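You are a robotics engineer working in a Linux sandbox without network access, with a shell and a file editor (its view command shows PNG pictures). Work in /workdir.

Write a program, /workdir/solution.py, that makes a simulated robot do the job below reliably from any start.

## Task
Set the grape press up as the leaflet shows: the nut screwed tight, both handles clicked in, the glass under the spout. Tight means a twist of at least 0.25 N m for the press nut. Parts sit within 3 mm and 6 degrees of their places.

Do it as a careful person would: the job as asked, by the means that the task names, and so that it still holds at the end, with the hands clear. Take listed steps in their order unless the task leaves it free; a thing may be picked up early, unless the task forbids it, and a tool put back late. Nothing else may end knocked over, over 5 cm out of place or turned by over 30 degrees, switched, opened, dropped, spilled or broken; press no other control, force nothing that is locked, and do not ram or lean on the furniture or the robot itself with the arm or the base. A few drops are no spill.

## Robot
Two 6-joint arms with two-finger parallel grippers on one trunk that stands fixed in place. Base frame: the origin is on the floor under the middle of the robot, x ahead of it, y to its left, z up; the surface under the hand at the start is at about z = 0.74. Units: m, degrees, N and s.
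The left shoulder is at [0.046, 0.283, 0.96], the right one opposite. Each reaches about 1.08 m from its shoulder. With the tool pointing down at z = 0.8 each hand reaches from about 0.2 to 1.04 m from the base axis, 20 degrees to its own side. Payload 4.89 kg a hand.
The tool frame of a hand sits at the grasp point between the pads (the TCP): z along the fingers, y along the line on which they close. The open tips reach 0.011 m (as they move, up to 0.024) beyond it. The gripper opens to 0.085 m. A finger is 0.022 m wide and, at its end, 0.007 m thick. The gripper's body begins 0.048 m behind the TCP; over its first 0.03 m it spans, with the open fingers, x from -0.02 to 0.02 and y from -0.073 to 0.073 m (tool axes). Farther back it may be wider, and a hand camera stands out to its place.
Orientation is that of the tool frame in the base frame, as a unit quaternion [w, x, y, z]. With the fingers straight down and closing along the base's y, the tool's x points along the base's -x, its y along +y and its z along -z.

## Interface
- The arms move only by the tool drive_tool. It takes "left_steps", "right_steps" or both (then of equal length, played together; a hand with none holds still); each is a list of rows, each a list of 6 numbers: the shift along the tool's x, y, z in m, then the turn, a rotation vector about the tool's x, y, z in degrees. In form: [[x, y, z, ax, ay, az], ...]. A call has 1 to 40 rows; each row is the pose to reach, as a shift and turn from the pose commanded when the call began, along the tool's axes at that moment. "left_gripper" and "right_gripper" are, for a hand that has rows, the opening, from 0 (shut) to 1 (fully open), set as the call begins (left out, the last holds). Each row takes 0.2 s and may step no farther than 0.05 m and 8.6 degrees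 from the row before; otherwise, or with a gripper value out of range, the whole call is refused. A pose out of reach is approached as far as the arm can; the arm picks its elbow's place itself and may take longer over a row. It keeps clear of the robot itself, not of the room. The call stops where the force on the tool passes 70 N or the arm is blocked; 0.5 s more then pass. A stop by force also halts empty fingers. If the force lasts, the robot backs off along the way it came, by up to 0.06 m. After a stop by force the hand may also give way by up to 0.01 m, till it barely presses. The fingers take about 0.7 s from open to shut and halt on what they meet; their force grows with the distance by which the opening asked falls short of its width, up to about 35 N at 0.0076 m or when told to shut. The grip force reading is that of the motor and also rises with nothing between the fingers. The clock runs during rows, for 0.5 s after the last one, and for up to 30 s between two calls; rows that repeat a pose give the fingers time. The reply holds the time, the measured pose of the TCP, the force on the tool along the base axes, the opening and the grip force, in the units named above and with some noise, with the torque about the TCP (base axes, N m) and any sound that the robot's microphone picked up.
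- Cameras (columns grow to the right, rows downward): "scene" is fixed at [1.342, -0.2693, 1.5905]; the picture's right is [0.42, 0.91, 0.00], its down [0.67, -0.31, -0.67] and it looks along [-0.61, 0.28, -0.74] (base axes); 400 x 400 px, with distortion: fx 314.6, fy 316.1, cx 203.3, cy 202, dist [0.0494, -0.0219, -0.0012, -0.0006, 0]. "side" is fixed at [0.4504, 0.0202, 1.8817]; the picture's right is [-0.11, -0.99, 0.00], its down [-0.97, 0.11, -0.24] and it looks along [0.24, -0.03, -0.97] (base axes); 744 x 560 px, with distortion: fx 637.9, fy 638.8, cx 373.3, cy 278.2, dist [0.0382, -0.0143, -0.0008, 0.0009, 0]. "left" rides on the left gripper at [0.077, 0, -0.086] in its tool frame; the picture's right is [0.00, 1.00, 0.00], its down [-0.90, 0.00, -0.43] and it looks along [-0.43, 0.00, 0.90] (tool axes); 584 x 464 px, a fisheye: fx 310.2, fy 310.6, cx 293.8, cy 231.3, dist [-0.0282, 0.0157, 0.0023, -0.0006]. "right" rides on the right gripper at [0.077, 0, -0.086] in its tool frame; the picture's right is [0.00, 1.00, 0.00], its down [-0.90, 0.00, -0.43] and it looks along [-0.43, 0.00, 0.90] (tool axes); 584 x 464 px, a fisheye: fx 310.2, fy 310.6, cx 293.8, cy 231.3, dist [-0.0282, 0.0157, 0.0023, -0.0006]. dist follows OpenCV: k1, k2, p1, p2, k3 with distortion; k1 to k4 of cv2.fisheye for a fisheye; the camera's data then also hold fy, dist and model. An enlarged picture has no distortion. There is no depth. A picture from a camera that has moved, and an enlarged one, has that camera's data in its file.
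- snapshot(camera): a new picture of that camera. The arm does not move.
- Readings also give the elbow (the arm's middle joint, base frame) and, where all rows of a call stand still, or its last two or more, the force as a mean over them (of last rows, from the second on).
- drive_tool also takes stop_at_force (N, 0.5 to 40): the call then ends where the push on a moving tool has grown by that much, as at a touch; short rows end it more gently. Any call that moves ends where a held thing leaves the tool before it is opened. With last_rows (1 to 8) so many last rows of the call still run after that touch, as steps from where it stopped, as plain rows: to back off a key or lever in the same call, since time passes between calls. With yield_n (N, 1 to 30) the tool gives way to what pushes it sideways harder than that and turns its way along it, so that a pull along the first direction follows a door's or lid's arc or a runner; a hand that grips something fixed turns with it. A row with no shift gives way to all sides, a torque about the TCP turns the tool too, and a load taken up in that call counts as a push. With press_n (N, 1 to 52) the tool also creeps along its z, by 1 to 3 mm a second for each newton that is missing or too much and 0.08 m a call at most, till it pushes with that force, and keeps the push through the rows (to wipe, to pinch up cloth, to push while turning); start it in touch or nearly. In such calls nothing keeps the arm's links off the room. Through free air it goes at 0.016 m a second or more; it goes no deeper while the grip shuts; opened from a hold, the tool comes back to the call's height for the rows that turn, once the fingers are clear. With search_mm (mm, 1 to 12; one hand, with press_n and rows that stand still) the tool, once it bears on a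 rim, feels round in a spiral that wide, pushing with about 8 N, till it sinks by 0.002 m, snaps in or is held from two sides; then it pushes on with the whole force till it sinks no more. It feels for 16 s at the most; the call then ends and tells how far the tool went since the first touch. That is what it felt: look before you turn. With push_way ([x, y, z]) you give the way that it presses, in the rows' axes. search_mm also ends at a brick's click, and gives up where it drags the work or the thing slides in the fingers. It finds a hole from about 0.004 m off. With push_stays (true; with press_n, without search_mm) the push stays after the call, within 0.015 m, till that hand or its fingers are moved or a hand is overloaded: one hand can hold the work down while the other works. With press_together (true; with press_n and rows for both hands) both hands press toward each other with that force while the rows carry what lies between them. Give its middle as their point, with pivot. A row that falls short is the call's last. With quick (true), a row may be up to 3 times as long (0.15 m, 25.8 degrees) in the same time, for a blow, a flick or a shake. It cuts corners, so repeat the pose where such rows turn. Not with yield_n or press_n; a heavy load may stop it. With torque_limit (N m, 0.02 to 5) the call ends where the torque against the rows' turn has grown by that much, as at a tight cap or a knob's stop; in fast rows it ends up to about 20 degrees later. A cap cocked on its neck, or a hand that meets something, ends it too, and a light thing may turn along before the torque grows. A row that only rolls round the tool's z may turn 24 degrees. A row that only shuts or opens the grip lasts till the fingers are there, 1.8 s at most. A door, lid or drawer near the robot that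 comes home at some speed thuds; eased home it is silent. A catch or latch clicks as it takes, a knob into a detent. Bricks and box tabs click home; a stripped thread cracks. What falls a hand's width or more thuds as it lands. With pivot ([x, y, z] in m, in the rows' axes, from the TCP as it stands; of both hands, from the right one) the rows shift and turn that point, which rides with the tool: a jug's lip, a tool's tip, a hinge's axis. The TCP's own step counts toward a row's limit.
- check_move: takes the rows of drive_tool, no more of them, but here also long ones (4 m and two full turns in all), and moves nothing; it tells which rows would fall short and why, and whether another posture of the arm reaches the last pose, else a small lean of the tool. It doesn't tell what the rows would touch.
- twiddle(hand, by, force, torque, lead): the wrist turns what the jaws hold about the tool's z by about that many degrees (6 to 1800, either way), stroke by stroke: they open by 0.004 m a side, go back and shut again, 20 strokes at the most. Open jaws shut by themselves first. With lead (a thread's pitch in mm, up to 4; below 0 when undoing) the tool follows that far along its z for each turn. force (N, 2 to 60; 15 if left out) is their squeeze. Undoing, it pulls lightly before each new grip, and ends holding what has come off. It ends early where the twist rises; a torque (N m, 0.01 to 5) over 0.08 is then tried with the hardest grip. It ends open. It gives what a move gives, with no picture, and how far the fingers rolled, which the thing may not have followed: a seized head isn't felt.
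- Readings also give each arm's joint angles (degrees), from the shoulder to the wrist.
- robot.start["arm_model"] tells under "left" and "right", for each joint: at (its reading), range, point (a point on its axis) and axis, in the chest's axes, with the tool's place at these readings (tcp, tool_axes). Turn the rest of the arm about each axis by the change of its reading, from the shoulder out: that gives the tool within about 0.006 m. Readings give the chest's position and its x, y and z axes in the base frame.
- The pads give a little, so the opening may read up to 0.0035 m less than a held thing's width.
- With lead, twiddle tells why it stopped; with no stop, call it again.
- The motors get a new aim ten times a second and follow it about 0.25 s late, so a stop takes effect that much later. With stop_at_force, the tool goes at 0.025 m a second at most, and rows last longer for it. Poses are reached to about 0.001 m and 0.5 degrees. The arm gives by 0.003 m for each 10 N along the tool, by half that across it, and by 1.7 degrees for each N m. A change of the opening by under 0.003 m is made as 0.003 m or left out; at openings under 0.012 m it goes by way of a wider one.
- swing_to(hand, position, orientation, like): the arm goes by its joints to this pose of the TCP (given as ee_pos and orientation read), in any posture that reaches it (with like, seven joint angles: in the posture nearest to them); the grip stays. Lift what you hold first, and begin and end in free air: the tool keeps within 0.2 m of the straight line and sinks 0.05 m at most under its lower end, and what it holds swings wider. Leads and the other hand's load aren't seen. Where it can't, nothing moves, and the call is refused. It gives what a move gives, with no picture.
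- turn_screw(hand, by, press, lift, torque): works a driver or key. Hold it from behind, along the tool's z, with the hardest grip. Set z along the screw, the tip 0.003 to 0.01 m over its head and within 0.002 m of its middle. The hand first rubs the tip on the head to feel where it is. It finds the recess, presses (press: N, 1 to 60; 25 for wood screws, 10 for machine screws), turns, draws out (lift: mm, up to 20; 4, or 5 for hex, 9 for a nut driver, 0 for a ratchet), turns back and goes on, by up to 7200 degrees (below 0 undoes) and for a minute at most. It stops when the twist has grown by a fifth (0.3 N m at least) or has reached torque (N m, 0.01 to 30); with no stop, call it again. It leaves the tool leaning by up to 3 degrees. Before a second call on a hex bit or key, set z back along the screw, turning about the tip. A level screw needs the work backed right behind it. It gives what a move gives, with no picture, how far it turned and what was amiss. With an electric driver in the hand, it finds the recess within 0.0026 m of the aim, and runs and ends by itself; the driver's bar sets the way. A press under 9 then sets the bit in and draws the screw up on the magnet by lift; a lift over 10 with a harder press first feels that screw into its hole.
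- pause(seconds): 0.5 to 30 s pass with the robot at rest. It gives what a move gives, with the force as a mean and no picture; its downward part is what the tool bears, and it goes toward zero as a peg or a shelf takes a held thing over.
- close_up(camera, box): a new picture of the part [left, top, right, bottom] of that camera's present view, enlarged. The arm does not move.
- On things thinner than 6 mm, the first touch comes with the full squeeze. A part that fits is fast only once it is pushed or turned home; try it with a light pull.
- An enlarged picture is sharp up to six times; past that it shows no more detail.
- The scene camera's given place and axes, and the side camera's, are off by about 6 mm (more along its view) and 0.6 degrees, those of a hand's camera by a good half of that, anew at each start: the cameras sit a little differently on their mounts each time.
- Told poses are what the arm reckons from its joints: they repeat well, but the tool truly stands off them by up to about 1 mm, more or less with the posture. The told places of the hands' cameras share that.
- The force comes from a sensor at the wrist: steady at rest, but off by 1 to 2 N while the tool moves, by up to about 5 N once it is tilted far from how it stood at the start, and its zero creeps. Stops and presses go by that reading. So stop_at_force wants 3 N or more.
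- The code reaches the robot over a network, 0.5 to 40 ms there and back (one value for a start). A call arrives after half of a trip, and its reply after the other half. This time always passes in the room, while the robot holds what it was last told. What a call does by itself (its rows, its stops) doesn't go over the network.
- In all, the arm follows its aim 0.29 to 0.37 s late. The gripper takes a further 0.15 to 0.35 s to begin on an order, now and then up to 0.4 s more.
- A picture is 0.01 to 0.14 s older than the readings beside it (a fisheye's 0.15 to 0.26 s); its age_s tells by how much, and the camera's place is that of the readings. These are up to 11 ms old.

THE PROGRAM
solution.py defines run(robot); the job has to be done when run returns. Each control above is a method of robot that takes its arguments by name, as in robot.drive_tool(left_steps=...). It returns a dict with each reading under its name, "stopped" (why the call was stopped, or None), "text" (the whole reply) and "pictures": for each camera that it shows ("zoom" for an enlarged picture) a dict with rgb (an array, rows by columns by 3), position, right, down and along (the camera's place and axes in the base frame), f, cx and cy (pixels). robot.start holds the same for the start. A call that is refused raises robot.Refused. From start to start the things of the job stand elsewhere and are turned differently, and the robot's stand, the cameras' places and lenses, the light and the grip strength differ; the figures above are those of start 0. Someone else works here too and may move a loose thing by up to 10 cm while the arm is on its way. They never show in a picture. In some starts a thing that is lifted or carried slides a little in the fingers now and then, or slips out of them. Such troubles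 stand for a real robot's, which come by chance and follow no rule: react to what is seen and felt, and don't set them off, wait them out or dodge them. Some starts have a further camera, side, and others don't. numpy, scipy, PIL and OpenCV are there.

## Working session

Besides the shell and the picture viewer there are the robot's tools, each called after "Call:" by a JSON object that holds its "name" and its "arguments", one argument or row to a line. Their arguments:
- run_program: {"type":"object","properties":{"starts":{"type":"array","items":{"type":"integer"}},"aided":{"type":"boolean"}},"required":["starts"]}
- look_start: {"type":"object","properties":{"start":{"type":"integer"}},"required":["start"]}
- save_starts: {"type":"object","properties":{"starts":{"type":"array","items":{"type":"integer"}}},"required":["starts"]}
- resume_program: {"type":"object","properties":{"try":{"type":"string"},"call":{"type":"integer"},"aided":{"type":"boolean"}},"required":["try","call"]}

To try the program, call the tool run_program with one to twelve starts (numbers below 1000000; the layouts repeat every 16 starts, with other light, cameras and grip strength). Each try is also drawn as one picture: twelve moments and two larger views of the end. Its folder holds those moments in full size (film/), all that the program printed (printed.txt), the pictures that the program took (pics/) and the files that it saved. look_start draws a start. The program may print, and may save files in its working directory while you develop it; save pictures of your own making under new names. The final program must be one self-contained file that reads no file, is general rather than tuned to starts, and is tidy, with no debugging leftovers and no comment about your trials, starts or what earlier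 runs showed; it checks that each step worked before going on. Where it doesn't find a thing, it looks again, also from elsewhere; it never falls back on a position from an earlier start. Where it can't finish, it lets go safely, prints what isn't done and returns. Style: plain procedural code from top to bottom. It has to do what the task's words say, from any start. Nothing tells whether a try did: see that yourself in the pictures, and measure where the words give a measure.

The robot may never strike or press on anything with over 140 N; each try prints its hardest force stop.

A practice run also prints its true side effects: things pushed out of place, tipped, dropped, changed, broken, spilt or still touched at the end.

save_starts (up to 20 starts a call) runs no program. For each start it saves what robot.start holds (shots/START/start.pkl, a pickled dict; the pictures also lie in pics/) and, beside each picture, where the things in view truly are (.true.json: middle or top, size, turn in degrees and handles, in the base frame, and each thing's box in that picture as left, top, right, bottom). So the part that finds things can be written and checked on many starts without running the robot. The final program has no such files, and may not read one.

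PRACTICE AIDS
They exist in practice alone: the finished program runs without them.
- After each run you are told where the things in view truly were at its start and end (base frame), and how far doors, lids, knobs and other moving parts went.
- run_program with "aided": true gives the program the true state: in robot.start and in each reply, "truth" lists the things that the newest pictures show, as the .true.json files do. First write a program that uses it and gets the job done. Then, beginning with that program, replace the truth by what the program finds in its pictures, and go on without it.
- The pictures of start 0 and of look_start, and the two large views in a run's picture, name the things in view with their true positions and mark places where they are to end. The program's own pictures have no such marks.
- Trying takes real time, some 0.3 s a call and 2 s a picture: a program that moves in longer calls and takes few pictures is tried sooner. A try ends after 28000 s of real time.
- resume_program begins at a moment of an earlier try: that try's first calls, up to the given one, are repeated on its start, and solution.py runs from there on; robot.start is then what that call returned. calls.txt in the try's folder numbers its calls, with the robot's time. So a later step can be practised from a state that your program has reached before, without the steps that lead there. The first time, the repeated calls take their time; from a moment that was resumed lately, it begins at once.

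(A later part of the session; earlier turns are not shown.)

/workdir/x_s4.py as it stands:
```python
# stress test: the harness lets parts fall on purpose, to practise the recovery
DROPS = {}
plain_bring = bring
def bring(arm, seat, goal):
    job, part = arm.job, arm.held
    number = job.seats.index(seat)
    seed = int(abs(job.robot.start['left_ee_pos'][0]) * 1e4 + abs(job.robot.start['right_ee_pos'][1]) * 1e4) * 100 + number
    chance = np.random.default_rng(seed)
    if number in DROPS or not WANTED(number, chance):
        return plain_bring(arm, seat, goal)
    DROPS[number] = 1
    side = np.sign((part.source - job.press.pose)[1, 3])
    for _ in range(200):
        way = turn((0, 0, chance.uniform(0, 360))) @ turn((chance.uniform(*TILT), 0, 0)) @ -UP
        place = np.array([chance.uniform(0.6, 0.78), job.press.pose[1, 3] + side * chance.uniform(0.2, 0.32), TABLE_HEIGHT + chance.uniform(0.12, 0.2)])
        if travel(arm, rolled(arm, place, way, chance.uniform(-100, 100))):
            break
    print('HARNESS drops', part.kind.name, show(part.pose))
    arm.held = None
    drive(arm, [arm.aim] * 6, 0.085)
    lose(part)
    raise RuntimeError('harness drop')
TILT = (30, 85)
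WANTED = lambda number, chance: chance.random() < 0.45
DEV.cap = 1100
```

```bash
cd /workdir && cat src/80_steps.py
```

```text
# ---------------------------------------------------------------- checking the work

def occupant(job, seat):
    return next((part for part in job.parts if part.seat is seat), None)


def layer(job, number):
    return [seat for seat in job.seats if seat.layer == number]


def upright(pose, place):
    """The upright pose over a place, with this pose's height and heading."""
    return frame((*place[:2], pose[2, 3]), turn((0, 0, heading(pose[:3, 0]))))


def place_of(job, seat):
    """Where a seat is on the press; those of the handles go with the nut."""
    if seat.kind is HANDLE_KIND:
        return upright(on_press(job, job.nut), (0, 0)) @ seat.pose
    return seat.pose


def goal_of(job, seat):
    """Where a part is best brought: a block goes with the layer that its notches are to straddle."""
    if seat.kind is not BLOCK_KIND:
        return place_of(job, seat)
    drift = np.mean([(on_press(job, occupant(job, lower)) - lower.pose)[:3, 3] for lower in layer(job, seat.layer - 1)], 0)
    return seat.pose @ shift(drift @ seat.pose[:3, 0])


def sits_well(job, part):
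    """Whether a part is near its place; the first tries at a seat are held to a closer measure."""
    seat, pose = part.seat, on_press(job, part)
    place = place_of(job, seat)
    gap = apply(pose, part.model.middle) - apply(place, part.model.middle)
    gap[2] -= np.clip(gap[2], -seat.travel, 0)
    angle = angle_between(pose[:3, 2], UP)
    if part.kind in (GRATE_KIND, HALF_KIND, BLOCK_KIND):
        angle = min(np.degrees(np.linalg.norm(difference(pose @ alike, place)[3:])) for alike in part.kind.alike)
    print("SITS", part.kind.name, (gap * 1000).round(1), round(angle, 1))
    strictness = 0.75 if seat.misses < 2 else 1
    return np.linalg.norm(gap) < 3 * MM * strictness and angle < 6 * strictness


def inspect(arm, seats):
    """Look at the parts in these seats; those that aren't in place count as loose again. Returns whether all are."""
    job = arm.job
    parts = [occupant(job, seat) for seat in seats if occupant(job, seat)]
    for count in (2, 4) if parts else ():
        views = close_views(arm, parts[-1], (30, 45), count, 0.085)
        refit_press(job, views, 0.002)
        headings = [spin(z=angle) for angle in range(12, 180, 12)]
        seen = [part for part in parts if refit(job, views, part, headings if part is job.nut else part.kind.twins)]
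        good = [part for part in seen if sits_well(job, part)]
        if len(good) == len(parts):
            break
    for part in parts:
        covered = part.proven and part not in seen and 0 < part.seat.layer < PLATE_LAYER
        part.proven = part in good
        if not (part.proven or covered):
            print("The", part.kind.name, "isn't in its place.")
            part.seat.misses += 1
            part.seat = None
            if part not in seen:
                lose(part)
    return all(part.seat for part in parts)


def audit(arm):
    """Check the press, the grate, the glass, and the stack from its top down to the first sound layer."""
    job = arm.job
    sight_press(arm)
    for number in range(HANDLE_LAYER, 0, -1):
        seats = layer(job, number)
        if inspect(arm, seats) and all(occupant(job, seat) for seat in seats) or job.nut.fast:
            break
    for number in (0, HANDLE_LAYER + 1):
        inspect(arm, layer(job, number))


# ---------------------------------------------------------------- the nut and the handles

THREAD_PITCH = 0.0017
NUT_HOME = 0.2037
NUT_TORQUE = 0.42


def twist(arm, angle, **options):
    """Turn the tool and the nut clockwise about the spindle; returns whether that was stopped."""
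    start, axis, nut = arm.aim, arm.job.press.pose, arm.job.nut
    count = int(angle / 6) + 1
    poses = [axis @ spin(z=-angle * (k + 1) / count) @ inverse(axis) @ start for k in range(count)]
    stopped = drive(arm, poses + poses[-1:] * 2, **options)
    turned = (heading(start[:3, 1]) - heading(arm.aim[:3, 1]) + 90) % 360 - 90
    nut.pose = nut.pose @ spin(z=-turned)
    nut.pose[2, 3] = max(nut.pose[2, 3] - THREAD_PITCH * turned / 360, axis[2, 3] + NUT_HOME)
    return stopped is not None


def grip_nut(arm):
    """Grip the nut's hub with the wrist wound back; returns what the torque reads with free fingers."""
    job, grip = arm.job, NUT_KIND.grips[0]
    job.nut.pose = upright(job.nut.pose, job.press.pose[:3, 3])
    tool = min((job.nut.pose @ alike @ grip.pose for alike in NUT_KIND.alike),
               key=lambda tool: abs(posture(arm, tool).roll + 75))
    go_to(arm, raised(tool, 0.03), grip.width + TAKING_SPARE)
    if feel(arm, tool, 6, 0.004) and (arm.aim - tool)[2, 3] > 0.004:
        raise RuntimeError("the fingers didn't get round the nut")
    zero = reading(arm, "torque")[2]
    drive(arm, [arm.aim] * 4, 0)
    return zero


def tighten(arm, nut):
    """Screw the nut down stroke by stroke, and turn on in small steps until it takes the full twist."""
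    for _ in range(24):
        zero, felt = grip_nut(arm), 0
        stopped = twist(arm, min(180, 160 - posture(arm, arm.aim).roll), press_n=3, torque_limit=0.15)
        print("stroke", arm.opening, round(posture(arm, arm.aim).roll), show(on_press(arm.job, nut)), reading(arm, "torque"), reading(arm, "wrist_force"))
        for _ in range(15 if stopped else 0):
            if felt > NUT_TORQUE or posture(arm, arm.aim).roll > 165:
                break
            twist(arm, 4)
            felt = reading(arm, "torque")[2] - zero
            print("fine", round(felt, 2), reading(arm, "wrist_force"))
        drive(arm, [arm.aim] * 3, arm.opening + TAKING_SPARE)
        glide(arm, straight(arm.aim, raised(arm.aim, 0.03), 0.015))
        if felt > NUT_TORQUE:
            break
    if not inspect(arm, [nut.seat]) or felt < NUT_TORQUE or on_press(arm.job, nut)[2, 3] > NUT_HOME + 2.5 * MM:
        raise RuntimeError("the nut isn't tight")


def click(arm, handle):
    """Press the handle home with the tips of the shut fingers."""
    job = arm.job
    top = apply(job.press.pose @ place_of(job, handle.seat), (0, 0, HANDLE.corners[:, 2].max() + tip_reach(0)))
    tools, things = [rolled(arm, top, -UP, roll) for roll in range(-120, 121, 20)], obstacles(arm, handle)
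    tool = max(tools, key=lambda tool: merit(arm, [tool, raised(tool, 0.03)], 0, things) or -np.inf)
    go_to(arm, raised(tool, 0.03), 0)
    if not feel(arm, raised(tool, -0.004), 4, 0.002):
        raise RuntimeError("the handle isn't to be felt")
    print("top", ((arm.aim - tool)[:3, 3] * 1000).round(1))
    for force in (20, 27, 34):
        drive(arm, [arm.aim] * 6, press_n=force)
        print("push", force, ((arm.aim - tool)[:3, 3] * 1000).round(1), reading(arm, "wrist_force"))
        if snapped := "snap" in job.reply["text"]:
            break
    sunk = (arm.aim - tool)[2, 3] < 0.5 * MM
    glide(arm, straight(arm.aim, raised(tool, 0.04), 0.01))
    if not (inspect(arm, layer(job, HANDLE_LAYER)) and (snapped or sunk)):
        raise RuntimeError("the handle hasn't clicked in")


# ---------------------------------------------------------------- the job

PLATE_LAYER = 4
HANDLE_LAYER = 6


def make_seat(number, kind, place, yaw, way, slack=3, travel=0, fasten=None):
    """A place for a part, and the offsets by which the part gets there, in the press's frame (mm).
    It may come to rest within slack of that height, and goes down by travel as it is fastened."""
    return Record(layer=number, kind=kind, pose=frame(np.array(place) * MM, turn((0, 0, yaw))), way=np.array(way) * MM,
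                  slack=slack * MM, travel=travel * MM, fasten=fasten, misses=0)


def leaflet_steps():
    """The seats in the leaflet's order."""
    return [make_seat(0, GRATE_KIND, (92.5, 0, 78.3), 0, [(25, 0, 155), (5, 0, 60), (0, 0, 23)], 6),
            *[make_seat(1, HALF_KIND, (0, 0, 130), 90 - 90 * side,
                        [(0, 14 * side, 110), (0, 14 * side, 30), (0, 0, 22)], 4) for side in BOTH],
            *[make_seat(2, BLOCK_KIND, (27 * side, 0, 162), 90, [(0, 0, 80), (0, 0, 12)]) for side in BOTH],
            *[make_seat(3, BLOCK_KIND, (0, 27 * side, 174.2), 0, [(0, 0, 68), (0, 0, 12)]) for side in BOTH],
            make_seat(4, PLATE_KIND, (0, 0, 183.6), 0, [(0, 0, 70), (0, 0, 48)]),
            make_seat(5, NUT_KIND, (0, 0, 214), 0, [(0, 0, 40), (0, 0, 18)], 4, 11, tighten),
            *[make_seat(6, HANDLE_KIND, (48 * side, 0, 37), 0, [(0, 0, 45), (0, 0, 19)], 4, 1, click) for side in BOTH],
            make_seat(7, GLASS_KIND, (133, 0, 14), 0, [(22, 0, 60), (12, 0, 6)])]


def make_thing(kind):
    """A thing whose place isn't known yet. A part has a seat once it is mounted, is proven once it has been
    seen there, and is fast once it is screwed down or clicked in."""
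    return Record(kind=kind, model=kind.model, pose=None, last_seen=None, source=None, tried=[],
                  seat=None, proven=False, fast=False)


def make_job(robot):
    job = Record(robot=robot, reply=robot.start, seats=leaflet_steps(), doubts=[], surveyed=False)
    job.press, job.leaflet, *job.boards = map(make_thing, (PRESS_KIND, LEAFLET_KIND, BOARD_KIND, BOARD_KIND))
    job.fixtures = [make_thing(kind) for kind in (HOLDER_KIND, STAND_KIND, STAND_KIND)]
    job.parts = [make_thing(kind) for kind in PART_KINDS for _ in range(kind.count)]
    table = Record(kind=None, model=TABLE, pose=shift(z=TABLE_HEIGHT))
    job.things = [table, job.press, job.leaflet, *job.boards, *job.fixtures, *job.parts]
    job.grate, job.nut, job.holder = (next(thing for thing in job.things if thing.kind is kind)
                                      for kind in (GRATE_KIND, NUT_KIND, HOLDER_KIND))
    job.arms = [make_arm(job, name) for name in ("left", "right")]
    return job


def get_bearings(job):
    """Calibrate the cameras and find everything on the table."""
    for arm in job.arms:
        arm.correction = np.eye(4)
        park(arm)
    find_press(job.arms[0])
    surveys = {arm: [] for arm in job.arms}
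    for places in (NEAR_PLACES, ALL_PLACES):
        for arm in job.arms:
            surveys[arm] += survey(arm, places)
            park(arm)
        views = sum(surveys.values(), [])
        if find_leaflet(job, views):
            break
    for arm in job.arms:
        calibrate(arm)
        park(arm)
        for view in surveys[arm]:
            view.camera = view.camera @ arm.correction
    find_leaflet(job, views)
    find_parts(job, views, SEARCH_ORDER[:5])
    find_boards(job, views)
    find_parts(job, views)
    job.grate.pose = job.holder.pose
    if any(part.pose is None for part in job.parts):
        search_table(job)
    job.surveyed = True


def open_seats(job):
    """The seats whose parts are missing or not yet fastened."""
    return [seat for seat in job.seats if not occupant(job, seat) or seat.fasten and not occupant(job, seat).fast]


def working_arm(job):
    """The arm that is nearer to the press; the other one is sent out of its way."""
    arm = min(job.arms, key=lambda arm: np.linalg.norm((arm.aim - job.press.pose)[:2, 3]))
    park(other_arm(arm))
    return arm


def fill(job, seat):
    """Do the next thing that this seat needs."""
    part = occupant(job, seat)
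    if part:
        seat.fasten(working_arm(job), part)
        part.fast = True
    elif not inspect(mount(job, seat), layer(job, seat.layer)):
        raise RuntimeError(f"the {seat.kind.name} has to be set again")


def recover(job):
    """After a setback: empty the hands and, if one of them was at the press, check what stands there."""
    arm = working_arm(job)
    at_press = np.linalg.norm((arm.aim - job.press.pose)[:2, 3]) < 0.2
    for each in job.arms:
        if each.held:
            put_aside(each)
    for seat, part in product(open_seats(job)[:1], job.parts):
        place = job.press.pose @ place_of(job, seat)
        if (part.kind is seat.kind and part.pose is None and part.last_seen is not None and not occupant(job, seat)
                and np.linalg.norm((part.last_seen - place[:3, 3])[:2]) < 0.05):
            part.pose, part.seat, part.proven, part.fast = place, seat, False, False
    if at_press:
        audit(arm)


def withdraw(job):
    """Put down what is still held and take the hands away."""
    for arm in job.arms:
        try:
            if arm.held:
                feel(arm, raised(arm.aim, TABLE_HEIGHT - arm.aim[2, 3]), 4, 0.005)
                let_go(arm, arm.opening + LEAVING_SPARE)
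            park(arm)
        except (RuntimeError, job.robot.Refused) as setback:
            print("Setback:", setback)


def work(job):
    setbacks, shaken, checked = Counter(), False, False
    while max(setbacks.values(), default=0) < 8 and not checked:
        try:
            if not job.surveyed:
                get_bearings(job)
                freeze(job, "bearings")
            elif shaken:
                recover(job)
            elif open_seats(job):
                fill(job, open_seats(job)[0])
                freeze(job, "open%d" % len(open_seats(job)))
            else:
                audit(working_arm(job))
                checked = not open_seats(job)
            shaken = False
        except (RuntimeError, job.robot.Refused) as setback:
            print("Setback:", setback)
            setbacks[len(open_seats(job))] += 1
            shaken = True
            freeze(job, "setback%d" % setbacks.total())
    withdraw(job)
    for seat in open_seats(job):
        print("Not done: the", seat.kind.name, "isn't in its place.")
```

```bash
cd /workdir && cat src/20_mesh.py src/40_fit.py src/45_search.py; python build.py x_dev.py x_s1.py x_s4.py; python chk.py
```

```text
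# ---------------------------------------------------------------- meshes

def make_bulk(corners, pose, bore=None):
    """The box round these corners; with a bore, the upright ring round them."""
    low, high = corners.min(0), corners.max(0)
    return Record(pose=pose @ frame((low + high) / 2), half=(high - low) / 2, bore=bore)


def prism(outline, low, high, pose=np.eye(4)):
    """A counter-clockwise outline drawn out along z."""
    n = len(outline)
    corners = np.array([(x, y, z) for z in (low, high) for x, y in outline]) * MM
    faces = [list(range(n))[::-1], list(range(n, 2 * n))]
    faces += [[i, (i + 1) % n, (i + 1) % n + n, i + n] for i in range(n)]
    return apply(pose, corners), faces, make_bulk(corners, pose)


def cuboid(x0, x1, y0, y1, z0, z1, pose=np.eye(4)):
    (x0, x1), (y0, y1) = sorted((x0, x1)), sorted((y0, y1))
    return prism([(x0, y0), (x1, y0), (x1, y1), (x0, y1)], z0, z1, pose)


def strut(start, end, width, depth, pose=np.eye(4)):
    """A bar between two points (y, z), width wide along x."""
    along = np.r_[0, np.subtract(end, start)]
    axes = frame(np.r_[0, start] * MM, spin(x=np.degrees(np.arctan2(-along[1], along[2])))[:3, :3])
    return cuboid(-width / 2, width / 2, -depth / 2, depth / 2, 0, np.linalg.norm(along), pose @ axes)


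def lathe(profile, x=0.0, y=0.0, sides=24):
    """A counter-clockwise loop of (radius, height) turned about an upright axis."""
    angles = np.arange(sides) * 2 * np.pi / sides
    corners = np.array([(x + r * np.cos(a), y + r * np.sin(a), z) for r, z in profile for a in angles]) * MM
    faces = []
    for i in range(len(profile)):
        j = (i + 1) % len(profile)
        if profile[i][0] or profile[j][0]:
            faces += [[i * sides + k, i * sides + (k + 1) % sides, j * sides + (k + 1) % sides, j * sides + k]
                      for k in range(sides)]
    return corners, faces, make_bulk(corners, np.eye(4), min(r for r, _ in profile) * MM)


def tube(inner, outer, low, high, x=0.0, y=0.0, sides=24):
    return lathe([(inner, low), (outer, low), (outer, high), (inner, high)], x, y, sides)


def skin_points(ends, triangles, area):
    """Points a few millimetres apart along the edges and over the faces."""
    spacing = max(4 * MM, np.sqrt(area.sum() / 6000))
    lines = [np.linspace(a, b, int(np.linalg.norm(b - a) / spacing) + 2) for a, b in ends]
    chance = np.random.default_rng(0)
    which = chance.choice(len(area), int(area.sum() / spacing ** 2), p=area / area.sum())
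    faces = (chance.dirichlet((1, 1, 1), len(which))[:, :, None] * triangles[which]).sum(1)
    points = np.concatenate(lines + [faces])
    return points[np.unique(np.round(points / spacing * 1.5), axis=0, return_index=True)[1]]


def mesh(*solids, clear=False):
    """The edges (with the normals of their two faces), triangles, skin and bulks of some solids."""
    ends, normals, triangles = [], [], []
    for corners, faces, _ in solids:
        beside = {}
        for face in faces:
            loop = corners[face]
            after = np.roll(loop, -1, 0)
            normal = unit(np.cross(loop, after).sum(0))
            for a, b in zip(face, face[1:] + face[:1]):
                beside.setdefault((min(a, b), max(a, b)), []).append(normal)
            if len(face) == 4:
                triangles += [loop[[0, 1, 2]], loop[[0, 2, 3]]]
            else:
                triangles += [np.array([loop.mean(0), a, b]) for a, b in zip(loop, after)]
        for pair, both in beside.items():
            if len(both) == 2:
                ends.append(corners[list(pair)])
                normals.append(both)
    ends, normals, triangles = np.array(ends), np.array(normals), np.array(triangles)
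    area = np.linalg.norm(np.cross(triangles[:, 1] - triangles[:, 0], triangles[:, 2] - triangles[:, 0]), axis=1) / 2
    crease = (normals[:, 0] * normals[:, 1]).sum(1) < 0.6
    corners = np.unique(ends.reshape(-1, 3), axis=0)
    middle = (corners.min(0) + corners.max(0)) / 2
    return Record(ends=ends, normals=normals, crease=crease, triangles=triangles[area > 1e-9], clear=clear,
                  corners=corners, middle=middle, radius=np.linalg.norm(corners - middle, axis=1).max(),
                  skin=np.concatenate([corners, skin_points(ends[crease], triangles, area)]),
                  bulks=[bulk for _, _, bulk in solids])


def joined(things):
    """One mesh, for matching only, of several things at their poses."""
    return Record(ends=np.concatenate([apply(thing.pose, thing.model.ends) for thing in things]),
                  normals=np.concatenate([thing.model.normals @ thing.pose[:3, :3].T for thing in things]),
                  triangles=np.concatenate([apply(thing.pose, thing.model.triangles) for thing in things]),
                  crease=np.concatenate([thing.model.crease for thing in things]), clear=False)


def centre_of(thing):
    return apply(thing.pose, thing.model.middle)


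def depth_outside(bulk, points):
    """The distance from a bulk of points given in its frame; below zero inside it."""
    beyond = np.abs(points) - bulk.half
    if bulk.bore is not None:
        radius = np.hypot(points[:, 0], points[:, 1])
        beyond[:, 0] = np.maximum(radius - bulk.half[0], bulk.bore - radius if bulk.bore else -1)
        beyond[:, 1] = -1
    outside = np.maximum(beyond, 0)
    return np.sqrt(np.einsum("ij,ij->i", outside, outside)) + np.minimum(np.maximum.reduce(beyond.T), 0)


def clearance(points, things, limit):
    """How near the points come to the things, told up to limit."""
    low, high = points.min(0) - limit, points.max(0) + limit
    for thing in things:
        centre = apply(thing.pose, thing.model.middle)
        if np.linalg.norm(centre - np.clip(centre, low, high)) > thing.model.radius:
            continue
        local = apply(inverse(thing.pose), points)
        local = local[((local > thing.model.corners.min(0) - limit) & (local < thing.model.corners.max(0) + limit)).all(1)]
        for bulk in thing.model.bulks if len(local) else ():
            limit = min(limit, depth_outside(bulk, apply(inverse(bulk.pose), local)).min())
    return limit


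# ---------------------------------------------------------------- matching meshes with pictures

def camera_pose(picture):
    axes = np.array([picture["right"], picture["down"], picture["along"]]).T
    return frame(picture["position"], Rotation.from_matrix(axes).as_matrix())


def make_view(picture):
    """An enlarged picture with its camera and its sharp colour gradients."""
    rgb = picture["rgb"].astype(np.float32)
    sharp = cv2.GaussianBlur(rgb, (0, 0), 0.9) - cv2.GaussianBlur(rgb, (0, 0), 3.5)
    dx = cv2.Sobel(sharp, cv2.CV_32F, 1, 0, scale=1 / 8)
    dy = cv2.Sobel(sharp, cv2.CV_32F, 0, 1, scale=1 / 8)
    grain = float(np.percentile(np.sqrt((dx ** 2 + dy ** 2).sum(2))[::3, ::3], 35))
    return Record(rgb=picture["rgb"], dx=dx, dy=dy, floor=0.35 + 1.6 * grain, camera=camera_pose(picture),
                  f=picture["f"], centre=np.array([picture["cx"], picture["cy"]]), screens=np.zeros((0, 3, 3)))


def project(view, points):
    local = apply(inverse(view.camera), points)
    return local[..., :2] / np.maximum(local[..., 2:], 1e-3) * view.f + view.centre


def rays(view, pixels):
    flat = (np.asarray(pixels, float) - view.centre) / view.f
    return np.concatenate([flat, np.ones(flat.shape[:-1] + (1,))], -1) @ view.camera[:3, :3].T


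def on_level(view, pixels, height):
    """Where the rays through these pixels meet a level plane."""
    way, eye = rays(view, pixels), view.camera[:3, 3]
    return eye + way * (height - eye[2]) / np.minimum(way[..., 2:], -1e-3)


def in_picture(view, pixels, margin=3):
    size = np.array(view.rgb.shape[1::-1])
    return ((pixels > margin) & (pixels < size - 1 - margin)).all(-1)


def hidden(eye, points, triangles, slack=0.7 * MM):
    """Which points lie behind one of the triangles, seen from the eye."""
    triangles = triangles - eye
    a, b, c = triangles[:, 0], triangles[:, 1], triangles[:, 2]
    volume = (a * np.cross(b, c)).sum(1)
    front = volume < -1e-12
    if not front.any() or not len(points):
        return np.zeros(len(points), bool)
    way = (points - eye).astype(np.float32)
    u, v, w = (way @ (np.cross(p[front], q[front]) / volume[front, None]).T.astype(np.float32)
               for p, q in ((b, c), (c, a), (a, b)))
    limit = 1 + slack / np.linalg.norm(way, axis=1, keepdims=True)
    return ((np.minimum(np.minimum(u, v), w) >= 0) & (u + v + w > limit)).any(1)


def edge_points(view, model, pose, count):
    """Evenly spread points on the model's visible edges, and their directions, in the model's frame."""
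    eye = apply(inverse(pose), view.camera[:3, 3])
    sight = unit(eye - model.ends.mean(1))
    facing = (model.normals * sight[:, None]).sum(2) > 0
    shown = (facing[:, 0] != facing[:, 1]) | (model.crease & (facing[:, 0] | model.clear))
    ends = model.ends[shown]
    pixels = project(view, apply(pose, ends))
    lengths = np.minimum(np.linalg.norm(pixels[:, 1] - pixels[:, 0], axis=1), 1000) + 1e-6
    total = np.cumsum(lengths)
    count = int(min(count, total[-1] / 2.5)) + 1
    marks = (np.arange(count) + 0.5) * total[-1] / count
    which = np.searchsorted(total, marks)
    along = ends[which, 1] - ends[which, 0]
    points = ends[which, 1] - along * ((total[which] - marks) / lengths[which])[:, None]
    keep = in_picture(view, project(view, apply(pose, points)))
    if not model.clear:
        keep[keep] = ~hidden(eye, points[keep], model.triangles)
    keep[keep] = ~hidden(view.camera[:3, 3], apply(pose, points[keep]), view.screens)
    return points[keep], unit(along[keep])


def edge_search(view, pose, points, directions, reach):
    """The picture's edges across each point: their offsets in pixels and strengths from 0 to 1."""
    pixels = project(view, apply(pose, points))
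    tangent = unit(project(view, apply(pose, points + directions * 1e-4)) - pixels)
    normal = tangent[:, ::-1] * (1, -1)
    steps = np.arange(-reach - 1, reach + 2)
    line = pixels[:, None] + steps[None, :, None] * normal[:, None]
    dx = dy = 0
    for slide in (-2.2, 0, 2.2):
        at = (line + slide * tangent[:, None]).astype(np.float32)
        dx = dx + cv2.remap(view.dx, at, None, cv2.INTER_LINEAR) / 3
        dy = dy + cv2.remap(view.dy, at, None, cv2.INTER_LINEAR) / 3
    nx, ny = normal.T.astype(np.float32)[:, :, None, None]
    across = np.sqrt(((dx * nx + dy * ny) ** 2).sum(2))
    askew = np.sqrt(((dx * ny - dy * nx) ** 2).sum(2))
    before, middle, after = across[:, :-2], across[:, 1:-1], across[:, 2:]
    around = cv2.dilate(across, np.ones((1, 9), np.uint8))[:, 1:-1]
    peak = (middle >= before) & (middle > after) & (middle > 0.25 * around)
    offsets = steps[1:-1] + np.clip(0.5 * (before - after) / np.minimum(before + after - 2 * middle, -1e-6), -0.5, 0.5)
    clean = np.maximum(middle - 1.5 * askew[:, 1:-1], 0)
    strength = peak * clean ** 2 / (clean ** 2 + view.floor ** 2) * np.sqrt(middle / (around + 1e-6))
    return pixels, normal, offsets, strength


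def edge_pull(view, pose, points, found, blur):
    """How far, how surely and by what motion each point is drawn to the edges found near it."""
    pixels, normal, offsets, strength = found
    world = apply(pose, points)
    gap = offsets - ((project(view, world) - pixels) * normal).sum(1)[:, None]
    share = strength * np.exp(-0.5 * (gap / blur) ** 2)
    total = share.sum(1)
    local = apply(inverse(view.camera), world)
    slope = np.c_[normal, -(normal * local[:, :2]).sum(1) / local[:, 2]] * view.f / local[:, 2:]
    push = slope @ view.camera[:3, :3].T
    by_pose = np.c_[push, np.cross(world - pose[:3, 3], push)]
    by_camera = -np.c_[slope, np.cross(local, slope)]
    return (share * gap).sum(1) / (total + 1e-9), total / (total + 0.25), np.c_[by_pose, by_camera]


def blur_stages(views, pose, reach):
    """Ever smaller blurs (in pixels), beginning with one that bridges an error of reach."""
    scale = sum(view.f / np.linalg.norm(view.camera[:3, 3] - pose[:3, 3]) for view in views) / max(len(views), 1)
    first = max(reach * scale * 0.6, 1.5)
    return np.geomspace(first, 1.0, int(np.ceil(np.log(first) / np.log(1.9))) + 1)


def fit_pose(views, model, start, reach, spread=(20, 20, 20, 30, 30, 30), count=260, calibrate=False):
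    """The pose near start at which the model's edges lie on those of the views.

    spread tells how far start may be off along and about the frame's axes, in mm and degrees.
    With calibrate, the views' camera is moved on its mount as well.
    """
    spread = np.r_[spread, (8, 8, 8, 1, 1, 1) if calibrate else np.full(6, 1e-4)]
    stiffness = 1 / (spread * np.tile([MM] * 3 + [np.radians(1)] * 3, 2)) ** 2
    pose = start
    for blur in blur_stages(views, start, reach):
        seen = []
        for view in views:
            points, directions = edge_points(view, model, pose, count)
            if len(points) > 5:
                seen.append((view, points, edge_search(view, pose, points, directions, int(2.5 * blur) + 3)))
        for _ in range(6):
            matrix, side = np.diag(stiffness), -stiffness * np.r_[difference(pose, start), np.zeros(6)]
            for view, points, found in seen:
                gap, weight, slopes = edge_pull(view, pose, points, found, blur)
                weighted = slopes.T * weight * 40 / (260 * blur ** 2)
                matrix, side = matrix + weighted @ slopes, side + weighted @ gap
            step = 1.3 * np.linalg.solve(matrix, side)
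            pose = nudged(pose, step[:6])
            for view in views if calibrate else ():
                view.camera = view.camera @ nudged(np.eye(4), step[6:])
    return pose


def edge_marks(views, model, pose, count, slack):
    """For points on the model's visible edges: how well the views bear them out (0 to 1), and their directions."""
    marks, lines = np.zeros(0), np.zeros((0, 3))
    for view in views:
        points, directions = edge_points(view, model, pose, count)
        if len(points) > 5:
            _, _, offsets, strength = edge_search(view, pose, points, directions, 5)
            marks = np.r_[marks, (strength * np.exp(-0.5 * (offsets / slack) ** 2)).max(1)]
            lines = np.r_[lines, directions]
    return marks, lines


def evidence(views, model, pose):
    """The length of the edges that the views bear out, less some for those that they don't."""
    return (edge_marks(views, model, pose, 3000, 1.6)[0] - 0.3).sum()


def support(views, model, pose, count=300, slack=1.3):
    """The share of the model's visible edges that the views bear out, for the direction in which it is least."""
    marks, lines = edge_marks(views, model, pose, count, slack)
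    across = np.eye(3) - lines[:, :, None] * lines[:, None]
    borne = np.tensordot(marks, across, 1) + 3 * np.eye(3) * marks.sum() / (len(marks) + 1)
    weakest = np.linalg.eigvals(np.linalg.solve(across.sum(0) + 3 * np.eye(3), borne)).real.min()
    return float(weakest * min(len(marks) / 60, 1))
# ---------------------------------------------------------------- searching pictures for things

BINS = 8
LEVEL = 0.005


def thin_edges(view, mask):
    """The pixels on a picture's edges, the edges' directions there and their strengths from 0 to 1."""
    xx, xy, yy = (cv2.GaussianBlur((a * b).sum(2), (0, 0), 1.0)
                  for a, b in ((view.dx, view.dx), (view.dx, view.dy), (view.dy, view.dy)))
    size = np.hypot(xx - yy, 2 * xy) ** 0.5
    angle = 0.5 * np.arctan2(2 * xy, xx - yy)
    normal = np.dstack([np.cos(angle), np.sin(angle)])
    pixels = np.indices(size.shape, np.float32)[::-1].transpose(1, 2, 0)
    beside = np.maximum(*(cv2.remap(size, pixels + side * normal, None, cv2.INTER_LINEAR) for side in BOTH))
    around = cv2.dilate(size, np.ones((9, 9), np.uint8))
    keep = (mask > 0) & (size >= beside) & (size > 0.6 * view.floor) & (size > 0.3 * around)
    return pixels[keep], normal[keep][:, ::-1] * (1, -1), size[keep] ** 2 / (size[keep] ** 2 + (1.5 * view.floor) ** 2)


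def on_long_line(pixels, tangents, length):
    """Which of these edge pixels line up with more than so many others."""
    long = np.zeros(len(pixels), bool)
    for angle in np.radians(np.arange(0, 180, 0.4)):
        normal = np.array([np.cos(angle), np.sin(angle)])
        along = np.flatnonzero(np.abs(tangents @ normal) < 0.15)
        lane = (pixels[along] @ normal + 1000).astype(int)
        counts = np.convolve(np.bincount(lane, minlength=1), (1, 1, 1), "same")
        long[along[counts[lane] > length]] = True
    return long


def open_ground(view, covers):
    """A mask of the pixels that neither the fingers nor these sets of triangles cover."""
    mask = np.zeros(view.rgb.shape[:2], np.uint8)
    mask[4:-4, 4:-4] = 1
    for triangles in [view.screens, *covers]:
        ahead = (apply(inverse(view.camera), triangles)[..., 2] > 0.02).all(1)
        for corners in project(view, triangles[ahead]).astype(np.int32):
            cv2.fillConvexPoly(mask, corners, 0)
    return cv2.erode(mask, np.ones((7, 7), np.uint8))


def edge_volume(views, low, high, cell, covers=(), longest=None):
    """How well the views agree on a level edge, by height, direction and place within a box.
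    Straight edges over the longest length hardly count."""
    shape = np.ceil((high - low)[:2] / cell).astype(int)
    heights = np.arange(low[2], high[2] + LEVEL, LEVEL)
    total = np.zeros((len(heights), BINS, *shape), np.float32)
    seen = np.zeros((len(heights), 1, *shape), np.float32)
    places = np.indices(shape).transpose(1, 2, 0) * cell + low[:2]
    for view in views:
        mask = open_ground(view, covers)
        pixels, tangents, strength = thin_edges(view, mask)
        if longest:
            strength[on_long_line(pixels, tangents, longest * view.f / (view.camera[2, 3] - low[2]))] *= 0.3
        way = on_level(view, pixels + tangents, low[2]) - on_level(view, pixels, low[2])
        bins = np.arctan2(way[:, 1], way[:, 0]) * BINS / np.pi
        for level, height in enumerate(heights):
            cells = np.round((on_level(view, pixels, height) - low)[:, :2] / cell).astype(int)
            inside = ((cells >= 0) & (cells < shape)).all(1)
            marks = np.zeros((BINS, *shape), np.float32)
            for near in (np.floor(bins), np.floor(bins) + 1):
                share = strength * np.minimum(1.4 * (1 - np.abs(bins - near)), 1)
                np.maximum.at(marks, (near[inside].astype(int) % BINS, *cells[inside].T), share[inside].astype(np.float32))
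            marks = np.array([np.minimum(2.2 * cv2.GaussianBlur(mark, (0, 0), 1.0), 1) for mark in marks])
            total[level] += np.maximum(marks - 0.5 * np.roll(marks, BINS // 2, 0), 0)
            at = project(view, np.dstack([places, np.full(shape, height)])).astype(np.float32)
            seen[level] += cv2.remap(mask, at, None, cv2.INTER_NEAREST)
    return Record(marks=(200 * total / (seen + 0.4)).astype(np.uint16), low=low, cell=cell)


def top_outline(model, axes, count):
    """Points and directions on the edges that the model, turned so, shows from above: so many that run
    lengthwise, then as many that run crosswise."""
    above = Record(camera=frame((0, 0, 3), turn((180, 0, 0))), f=8000, centre=np.array([1000, 1000]),
                   rgb=np.empty((2000, 2000, 0)), screens=np.zeros((0, 3, 3)))
    points, directions = edge_points(above, model, frame(axes=axes), 2000)
    runs = np.abs(directions @ axes.T)
    lengthwise = runs[:, :2].argmax(1) == np.ptp(model.corners @ axes[:2].T, axis=0).argmax()
    groups = [np.flatnonzero(group & (runs[:, 2] < 0.7)) for group in (lengthwise, ~lengthwise)]
    chosen = np.concatenate([group[np.linspace(0, len(group) - 1, count).astype(int)] for group in groups])
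    return points[chosen], directions[chosen]


def footprint(volume, model, pose, scale):
    """The outline in the volume's cells of the model at this pose, scaled about its middle."""
    corners = apply(pose, model.middle + scale * (model.corners - model.middle))
    return cv2.convexHull(np.round((corners - volume.low)[:, 1::-1] / volume.cell).astype(np.int32))


def best_matches(volume, kind, rest, floors, count):
    """The poses of a kind, lying in this rest at one of the floors' heights or leaning, that match the volume best."""
    levels, _, rows, columns = volume.marks.shape
    border = int(2 * kind.model.radius / volume.cell) + 2
    marks = np.pad(volume.marks, ((0, 0), (0, 0), (border, border + 1), (border, 0))).reshape(levels, BINS, -1)
    width = columns + border
    best, winner, poses = np.zeros(rows * width, np.uint16), np.zeros(rows * width, np.uint16), []
    lying, yaws = turn((*rest[:2], 0)), np.arange(*rest[2:], np.degrees(1.7 * volume.cell / kind.model.radius))
    leans = [(np.eye(3), floor) for floor in floors]
    leans += [(turn((0, 0, way)) @ turn((lean, 0, 0)) @ turn((0, 0, -way)), min(floors))
              for lean in kind.leans for way in range(0, 360, 45)]
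    points, directions = top_outline(kind.model, lying, 32)
    for yaw, (lean, floor) in product(yaws, leans):
        axes = turn((0, 0, yaw)) @ lean @ lying
        pose = frame(-axes @ kind.model.middle * (1, 1, 0) + (floor - (kind.model.corners @ axes[2]).min()) * UP, axes)
        at, way = apply(pose, points), directions @ axes.T
        offsets = (np.round(at[:, :2] / volume.cell).astype(int) + border) @ (width, 1)
        heights = np.round((at[:, 2] - volume.low[2]) / LEVEL).astype(int)
        bins = np.round(np.arctan2(way[:, 1], way[:, 0]) * BINS / np.pi).astype(int) % BINS
        sums = np.zeros((2, rows * width), np.uint16)
        for k in np.flatnonzero((heights >= 0) & (heights < levels)):
            sums[k // 32] += marks[heights[k], bins[k], offsets[k]:offsets[k] + rows * width]
        score = sums[0] + np.minimum(*sums)
        winner[score > best] = len(poses)
        np.maximum(best, score, out=best)
        poses.append(pose)
    best, winner = best.reshape(rows, width)[:, :columns].copy(), winner.reshape(rows, width)
    matches = []
    for _ in range(count):
        row, column = np.unravel_index(best.argmax(), best.shape)
        matches.append(shift(*(volume.low[:2] + volume.cell * np.array([row, column]))) @ poses[winner[row, column]])
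        cv2.fillConvexPoly(best, footprint(volume, kind.model, matches[-1], 0.6 if kind.model.radius < 0.1 else 0.1), 0)
        cv2.circle(best, (int(column), int(row)), 4, 0, -1)
    return matches


def erase(volume, thing):
    """Take a thing's own edges out of the volume."""
    volume.marks *= cv2.fillConvexPoly(np.ones(volume.marks.shape[2:], np.uint8), footprint(volume, thing.model, thing.pose, 1), 0)


def views_of(views, model, pose):
    return [view for view in views if in_picture(view, project(view, apply(pose, model.middle)), -20).any()
            or model.radius > 0.1]


def best_fit(views, kind, start, reach, twins=()):
    """The thing of this kind near start, tried also after the twins' turns."""
    spread = (5, 5, 5, 10, 10, 10) if kind.leans else (9, 9, 1, 0.2, 0.2, 5)
    views = views_of(views, kind.model, start)
    poses = [fit_pose(views, kind.model, start @ twin, reach, spread) for twin in [np.eye(4), *twins]]
    pose = max(poses, key=lambda pose: evidence(views, kind.model, pose)) if twins else poses[0]
    return Record(kind=kind, model=kind.model, pose=pose, support=support(views, kind.model, pose))


def pick_out(views, volume, kind, floors, count, others, trust=lambda thing: 1):
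    """Up to count things of a kind that the views bear out and that don't run into the others.
    Less is made of a part that no two views show whole, and of one that isn't fully trusted."""
    fits = [best_fit(views, kind, match, 2 * volume.cell) for rest in kind.rests
            for match in best_matches(volume, kind, rest, floors, 8 + 4 * count)]
    fits = [best_fit(views, kind, fit.pose, 2 * volume.cell, kind.twins) if kind.twins else fit
            for fit in fits if fit.support > 0.6 * kind.least]
    for fit in fits:
        corners = apply(fit.pose, kind.model.corners)
        whole = sum(in_picture(view, project(view, corners)).all() for view in views)
        fit.support *= trust(fit) * ((0.6, 0.85, 1)[min(whole, 2)] if kind.grips else 1)
    found = []
    for thing in sorted(fits, key=lambda thing: -thing.support):
        if len(found) < count and thing.support > kind.least and not any(
                overlap(thing, other) for other in [*others, *found]):
            found.append(thing)
    return found


def overlap(thing, other):
    """Whether a good share of the thing lies within the other's box."""
    local = apply(inverse(other.pose) @ thing.pose, thing.model.skin)
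    inside = np.min([depth_outside(bulk, apply(inverse(bulk.pose), local)) for bulk in other.model.bulks], 0)
    return (inside < (2 * MM if other.model is thing.model else -2 * MM)).mean() > 0.2
unused: ['ALL_KINDS', 'run']
```

Call:
{"name": "run_program", "arguments": {
  "starts": [24,25,26,27,28,29],
  "aided": true
}}

```text
start 24: the program ran to its end; ended at 950 s after 537 calls; force stops 0; side effects: none; picture: runs/020_start24/film.png
truly, at the start (base frame, m): grape press middle [0.671, 0.059, 0.853], turned -9.0 degrees; half round board middle [0.623, 0.266, 0.766], turned -179.0 degrees; half round board middle [0.579, -0.144, 0.766], turned -91.0 degrees; notched block middle [0.842, 0.227, 0.761], turned 178.0 degrees; notched block middle [0.695, -0.174, 0.761], turned -85.0 degrees; notched block middle [0.76, 0.277, 0.761], turned -90.0 degrees; notched block middle [0.754, -0.154, 0.761], turned -112.0 degrees; thrust plate middle [0.659, 0.393, 0.762], turned -111.0 degrees; brass grate middle [0.73, -0.296, 0.771], turned -85.0 degrees; tasting glass middle [0.553, -0.304, 0.766], turned -153.0 degrees; press nut middle [0.888, -0.236, 0.758], turned -116.0 degrees; press handle middle [0.82, 0.431, 0.761], turned -146.0 degrees; press handle middle [0.72, 0.265, 0.761], turned 142.0 degrees; dark press parts board middle [0.725, -0.226, 0.752], turned -85.0 degrees; pale press parts board middle [0.73, 0.332, 0.754], turned -90.0 degrees
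truly, at the end (base frame, m): grape press middle [0.671, 0.059, 0.853], turned -9.0 degrees; half round board middle [0.642, 0.095, 0.884], turned -9.0 degrees; half round board middle [0.568, -0.261, 0.774], turned -28.0 degrees; notched block middle [0.842, 0.227, 0.761], turned 178.0 degrees; notched block middle [0.695, -0.174, 0.761], turned -85.0 degrees; notched block middle [0.76, 0.277, 0.761], turned -90.0 degrees; notched block middle [0.754, -0.154, 0.761], turned -112.0 degrees; thrust plate middle [0.659, 0.393, 0.762], turned -111.0 degrees; brass grate middle [0.728, 0.05, 0.837], turned 171.0 degrees; tasting glass middle [0.553, -0.304, 0.766], turned -153.0 degrees; press nut middle [0.888, -0.236, 0.758], turned -116.0 degrees; press handle middle [0.82, 0.431, 0.761], turned -146.0 degrees; press handle middle [0.72, 0.265, 0.761], turned 142.0 degrees
truly, parts that move: blue gift box front wall turns from 90 (shut) to 0 (open) degrees: 0 at the start, 0 to 0 on the way, 0 at the end; blue gift box left inner wall turns from 90 (shut) to 0 (open) degrees: 0 at the start, 0 to 0 on the way, 0 at the end
open 10

start 25: the program ran to its end; ended at 486 s after 190 calls; force stops 0; side effects: none; picture: runs/020_start25/film.png
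truly, at the start (base frame, m): grape press middle [0.68, -0.05, 0.853], turned -90.0 degrees; half round board middle [0.559, 0.188, 0.766], turned -91.0 degrees; half round board middle [0.511, -0.31, 0.763], turned -174.0 degrees; notched block middle [0.634, 0.19, 0.761], turned -91.0 degrees; notched block middle [0.651, -0.314, 0.761], turned 121.0 degrees; notched block middle [0.777, 0.315, 0.761], turned -172.0 degrees; notched block middle [0.731, -0.251, 0.761], turned -100.0 degrees; thrust plate middle [0.538, 0.341, 0.762], turned 82.0 degrees; brass grate middle [0.679, -0.408, 0.771], turned -88.0 degrees; tasting glass middle [0.51, -0.454, 0.766], turned 52.0 degrees; press nut middle [0.811, -0.426, 0.764], turned -176.0 degrees; press handle middle [0.727, 0.159, 0.761], turned 122.0 degrees; press handle middle [0.681, 0.248, 0.761], turned -173.0 degrees; pale press parts board middle [0.66, 0.244, 0.754], turned -91.0 degrees; dark press parts board middle [0.677, -0.338, 0.752], turned -88.0 degrees
truly, at the end (base frame, m): grape press middle [0.68, -0.05, 0.853], turned -90.0 degrees; half round board middle [0.559, 0.188, 0.766], turned -91.0 degrees; half round board middle [0.511, -0.31, 0.763], turned -174.0 degrees; notched block middle [0.634, 0.19, 0.761], turned -91.0 degrees; notched block middle [0.651, -0.314, 0.761], turned 121.0 degrees; notched block middle [0.777, 0.315, 0.761], turned -172.0 degrees; notched block middle [0.731, -0.251, 0.761], turned -100.0 degrees; thrust plate middle [0.538, 0.341, 0.762], turned 82.0 degrees; brass grate middle [0.733, -0.139, 0.756], turned -154.0 degrees; tasting glass middle [0.51, -0.454, 0.766], turned 52.0 degrees; press nut middle [0.811, -0.426, 0.764], turned -176.0 degrees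; press handle middle [0.727, 0.159, 0.761], turned 122.0 degrees; press handle middle [0.681, 0.248, 0.761], turned -173.0 degrees; dark press parts board middle [0.677, -0.338, 0.752], turned -88.0 degrees
open 12

start 26: the program ran to its end; ended at 739 s after 352 calls; force stops 0; side effects: press block0 is still touched; picture: runs/020_start26/film.png
truly, at the start (base frame, m): grape press middle [0.692, -0.07, 0.853], turned -176.0 degrees; half round board middle [0.563, 0.148, 0.763], turned 4.0 degrees; half round board middle [0.614, -0.3, 0.766], turned -3.0 degrees; notched block middle [0.762, 0.343, 0.761], turned 173.0 degrees; notched block middle [0.746, -0.258, 0.761], turned -73.0 degrees; notched block middle [0.752, 0.226, 0.761], turned 95.0 degrees; notched block middle [0.843, -0.264, 0.761], turned 163.0 degrees; thrust plate middle [0.586, 0.31, 0.762], turned -163.0 degrees; brass grate middle [0.745, -0.406, 0.771], turned -90.0 degrees; tasting glass middle [0.603, -0.412, 0.778], turned 179.0 degrees; press nut middle [0.879, -0.408, 0.764], turned -10.0 degrees; press handle middle [0.796, 0.178, 0.761], turned 116.0 degrees; press handle middle [0.907, 0.236, 0.749], turned 28.0 degrees; pale press parts board middle [0.726, 0.233, 0.754], turned -90.0 degrees; dark press parts board middle [0.746, -0.336, 0.752], turned -90.0 degrees
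truly, at the end (base frame, m): grape press middle [0.692, -0.07, 0.853], turned -176.0 degrees; half round board middle [0.728, -0.098, 0.884], turned -177.0 degrees; half round board middle [0.724, -0.037, 0.884], turned 4.0 degrees; notched block middle [0.55, 0.211, 0.939], turned 56.0 degrees; notched block middle [0.7, -0.07, 0.902], turned 94.0 degrees; notched block middle [0.753, -0.066, 0.902], turned 94.0 degrees; notched block middle [0.831, -0.267, 0.761], turned -180.0 degrees; thrust plate middle [0.586, 0.31, 0.762], turned -163.0 degrees; brass grate middle [0.635, -0.074, 0.837], turned -176.0 degrees; tasting glass middle [0.603, -0.412, 0.778], turned 179.0 degrees; press nut middle [0.879, -0.408, 0.764], turned -10.0 degrees; press handle middle [0.8, 0.178, 0.762], turned -61.0 degrees; press handle middle [0.907, 0.236, 0.749], turned 28.0 degrees; pale press parts board middle [0.726, 0.233, 0.754], turned -90.0 degrees
truly, parts that move: blue gift box front wall turns from 90 (shut) to 0 (open) degrees: 0 at the start, 0 to 0 on the way, 0 at the end; blue gift box left front ear turns from 90 (shut) to 0 (open) degrees: -0 at the start, -0 to -0 on the way, -0 at the end; blue gift box left inner wall turns from 90 (shut) to 0 (open) degrees: 0 at the start, 0 to 0 on the way, 0 at the end; blue gift box left outer wall turns from 90 (shut) to 0 (open) degrees: -0 at the start, -0 to -0 on the way, -0 at the end
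matrix 0: [[0.41546155 0.49266165 0.01173665]
 [0.49266165 0.58420689 0.01391753]
 [0.01173665 0.01391753 0.00033156]].

start 27: the program ran to its end; ended at 989 s after 564 calls; force stops 0; side effects: none; picture: runs/020_start27/film.png
truly, at the start (base frame, m): grape press middle [0.582, 0.043, 0.853], turned -2.0 degrees; half round board middle [0.478, 0.305, 0.766], turned 10.0 degrees; half round board middle [0.435, -0.226, 0.754], turned -149.0 degrees; notched block middle [0.639, 0.458, 0.761], turned -50.0 degrees; notched block middle [0.653, -0.18, 0.761], turned -9.0 degrees; notched block middle [0.683, 0.239, 0.761], turned 155.0 degrees; notched block middle [0.782, -0.182, 0.759], turned 16.0 degrees; thrust plate middle [0.5, 0.471, 0.762], turned 125.0 degrees; brass grate middle [0.62, -0.301, 0.771], turned -94.0 degrees; tasting glass middle [0.502, -0.348, 0.778], turned 110.0 degrees; press nut middle [0.747, -0.317, 0.764], turned 85.0 degrees; press handle middle [0.765, 0.449, 0.756], turned 60.0 degrees; press handle middle [0.604, 0.365, 0.761], turned 124.0 degrees; dark press parts board middle [0.624, -0.231, 0.752], turned -94.0 degrees; pale press parts board middle [0.609, 0.352, 0.754], turned -91.0 degrees
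truly, at the end (base frame, m): grape press middle [0.582, 0.043, 0.853], turned -2.0 degrees; half round board middle [0.548, 0.074, 0.884], turned -1.0 degrees; half round board middle [0.567, -0.332, 0.771], turned 137.0 degrees; notched block middle [0.639, 0.458, 0.761], turned -50.0 degrees; notched block middle [0.653, -0.18, 0.761], turned -9.0 degrees; notched block middle [0.683, 0.239, 0.761], turned 154.0 degrees; notched block middle [0.782, -0.182, 0.759], turned 16.0 degrees; thrust plate middle [0.5, 0.471, 0.762], turned 125.0 degrees; brass grate middle [0.639, 0.042, 0.837], turned -2.0 degrees; tasting glass middle [0.502, -0.348, 0.778], turned 110.0 degrees; press nut middle [0.747, -0.317, 0.764], turned 85.0 degrees; press handle middle [0.765, 0.449, 0.756], turned 60.0 degrees; press handle middle [0.604, 0.365, 0.761], turned 124.0 degrees; pale press parts board middle [0.609, 0.352, 0.754], turned -91.0 degrees
truly, parts that move: blue gift box left inner wall turns from 90 (shut) to 0 (open) degrees: 0 at the start, 0 to 0 on the way, 0 at the end
open 10

start 28: the program ran to its end; ended at 1537 s after 638 calls; force stops 0; side effects: none; picture: runs/020_start28/film.png
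truly, at the start (base frame, m): grape press middle [0.738, -0.121, 0.853], turned 0.0 degrees; half round board middle [0.556, 0.106, 0.762], turned -172.0 degrees; half round board middle [0.522, -0.38, 0.76], turned 175.0 degrees; notched block middle [0.681, 0.122, 0.761], turned 35.0 degrees; notched block middle [0.73, -0.35, 0.761], turned 44.0 degrees; notched block middle [0.77, 0.166, 0.761], turned 98.0 degrees; notched block middle [0.83, -0.332, 0.761], turned 39.0 degrees; thrust plate middle [0.659, 0.273, 0.762], turned -28.0 degrees; brass grate middle [0.711, -0.44, 0.771], turned -88.0 degrees; tasting glass middle [0.626, -0.474, 0.778], turned -132.0 degrees; press nut middle [0.752, -0.512, 0.758], turned -176.0 degrees; press handle middle [0.852, 0.116, 0.761], turned 162.0 degrees; press handle middle [0.795, 0.301, 0.761], turned -179.0 degrees; dark press parts board middle [0.708, -0.37, 0.752], turned -88.0 degrees; pale press parts board middle [0.73, 0.174, 0.754], turned -91.0 degrees
truly, at the end (base frame, m): grape press middle [0.738, -0.121, 0.853], turned 0.0 degrees; half round board middle [0.703, -0.151, 0.884], turned 179.0 degrees; half round board middle [0.704, -0.091, 0.884], turned 0.0 degrees; notched block middle [0.676, -0.121, 0.902], turned -90.0 degrees; notched block middle [0.731, -0.121, 0.902], turned 90.0 degrees; notched block middle [0.704, -0.148, 0.915], turned 180.0 degrees; notched block middle [0.704, -0.094, 0.915], turned 0.0 degrees; thrust plate middle [0.703, -0.121, 0.934], turned -4.0 degrees; brass grate middle [0.795, -0.121, 0.837], turned -180.0 degrees; tasting glass middle [0.626, -0.474, 0.778], turned -132.0 degrees; press nut middle [0.703, -0.121, 0.956], turned 127.0 degrees; press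 handle middle [0.918, 0.089, 0.75], turned -6.0 degrees; press handle middle [0.732, -0.16, 0.979], turned 152.0 degrees; dark press parts board middle [0.708, -0.37, 0.752], turned -88.0 degrees
truly, parts that move: blue gift box front wall turns from 90 (shut) to 0 (open) degrees: 0 at the start, 0 to 0 on the way, 0 at the end; blue gift box left front ear turns from 90 (shut) to 0 (open) degrees: -0 at the start, -0 to -0 on the way, -0 at the end; blue gift box left lid wing turns from 90 (shut) to 0 (open) degrees: 0 at the start, 0 to 0 on the way, 0 at the end
open 2

start 29: the program ran to its end; ended at 632 s after 308 calls; force stops 0; side effects: none; picture: runs/020_start29/film.png
truly, at the start (base frame, m): grape press middle [0.63, 0.1, 0.853], turned -90.0 degrees; half round board middle [0.447, 0.265, 0.76], turned 103.0 degrees; half round board middle [0.492, -0.092, 0.766], turned 89.0 degrees; notched block middle [0.668, 0.343, 0.761], turned -18.0 degrees; notched block middle [0.77, -0.047, 0.76], turned -121.0 degrees; notched block middle [0.792, 0.302, 0.749], turned 97.0 degrees; notched block middle [0.708, -0.138, 0.761], turned 158.0 degrees; thrust plate middle [0.446, 0.494, 0.758], turned 6.0 degrees; brass grate middle [0.63, -0.252, 0.771], turned -90.0 degrees; tasting glass middle [0.458, -0.246, 0.766], turned -109.0 degrees; press nut middle [0.75, -0.237, 0.764], turned -177.0 degrees; press handle middle [0.646, 0.438, 0.761], turned 161.0 degrees; press handle middle [0.578, 0.43, 0.761], turned -178.0 degrees; pale press parts board middle [0.613, 0.394, 0.754], turned -88.0 degrees; dark press parts board middle [0.63, -0.182, 0.752], turned -90.0 degrees
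truly, at the end (base frame, m): grape press middle [0.63, 0.1, 0.853], turned -90.0 degrees; half round board middle [0.6, 0.136, 0.884], turned 89.0 degrees; half round board middle [0.66, 0.135, 0.884], turned -90.0 degrees; notched block middle [0.73, 0.462, 0.761], turned 103.0 degrees; notched block middle [0.631, 0.108, 0.902], turned 180.0 degrees; notched block middle [0.772, 0.316, 0.749], turned 93.0 degrees; notched block middle [0.708, -0.138, 0.761], turned 158.0 degrees; thrust plate middle [0.446, 0.494, 0.758], turned 6.0 degrees; brass grate middle [0.63, 0.043, 0.837], turned 90.0 degrees; tasting glass middle [0.458, -0.246, 0.766], turned -109.0 degrees; press nut middle [0.75, -0.237, 0.764], turned -177.0 degrees; press handle middle [0.643, 0.442, 0.762], turned 126.0 degrees; press handle middle [0.577, 0.425, 0.762], turned -100.0 degrees; pale press parts board middle [0.613, 0.394, 0.754], turned -88.0 degrees
truly, parts that move: blue gift box back wall turns from 90 (shut) to 0 (open) degrees: -0 at the start, -0 to -0 on the way, -0 at the end
open 8
```

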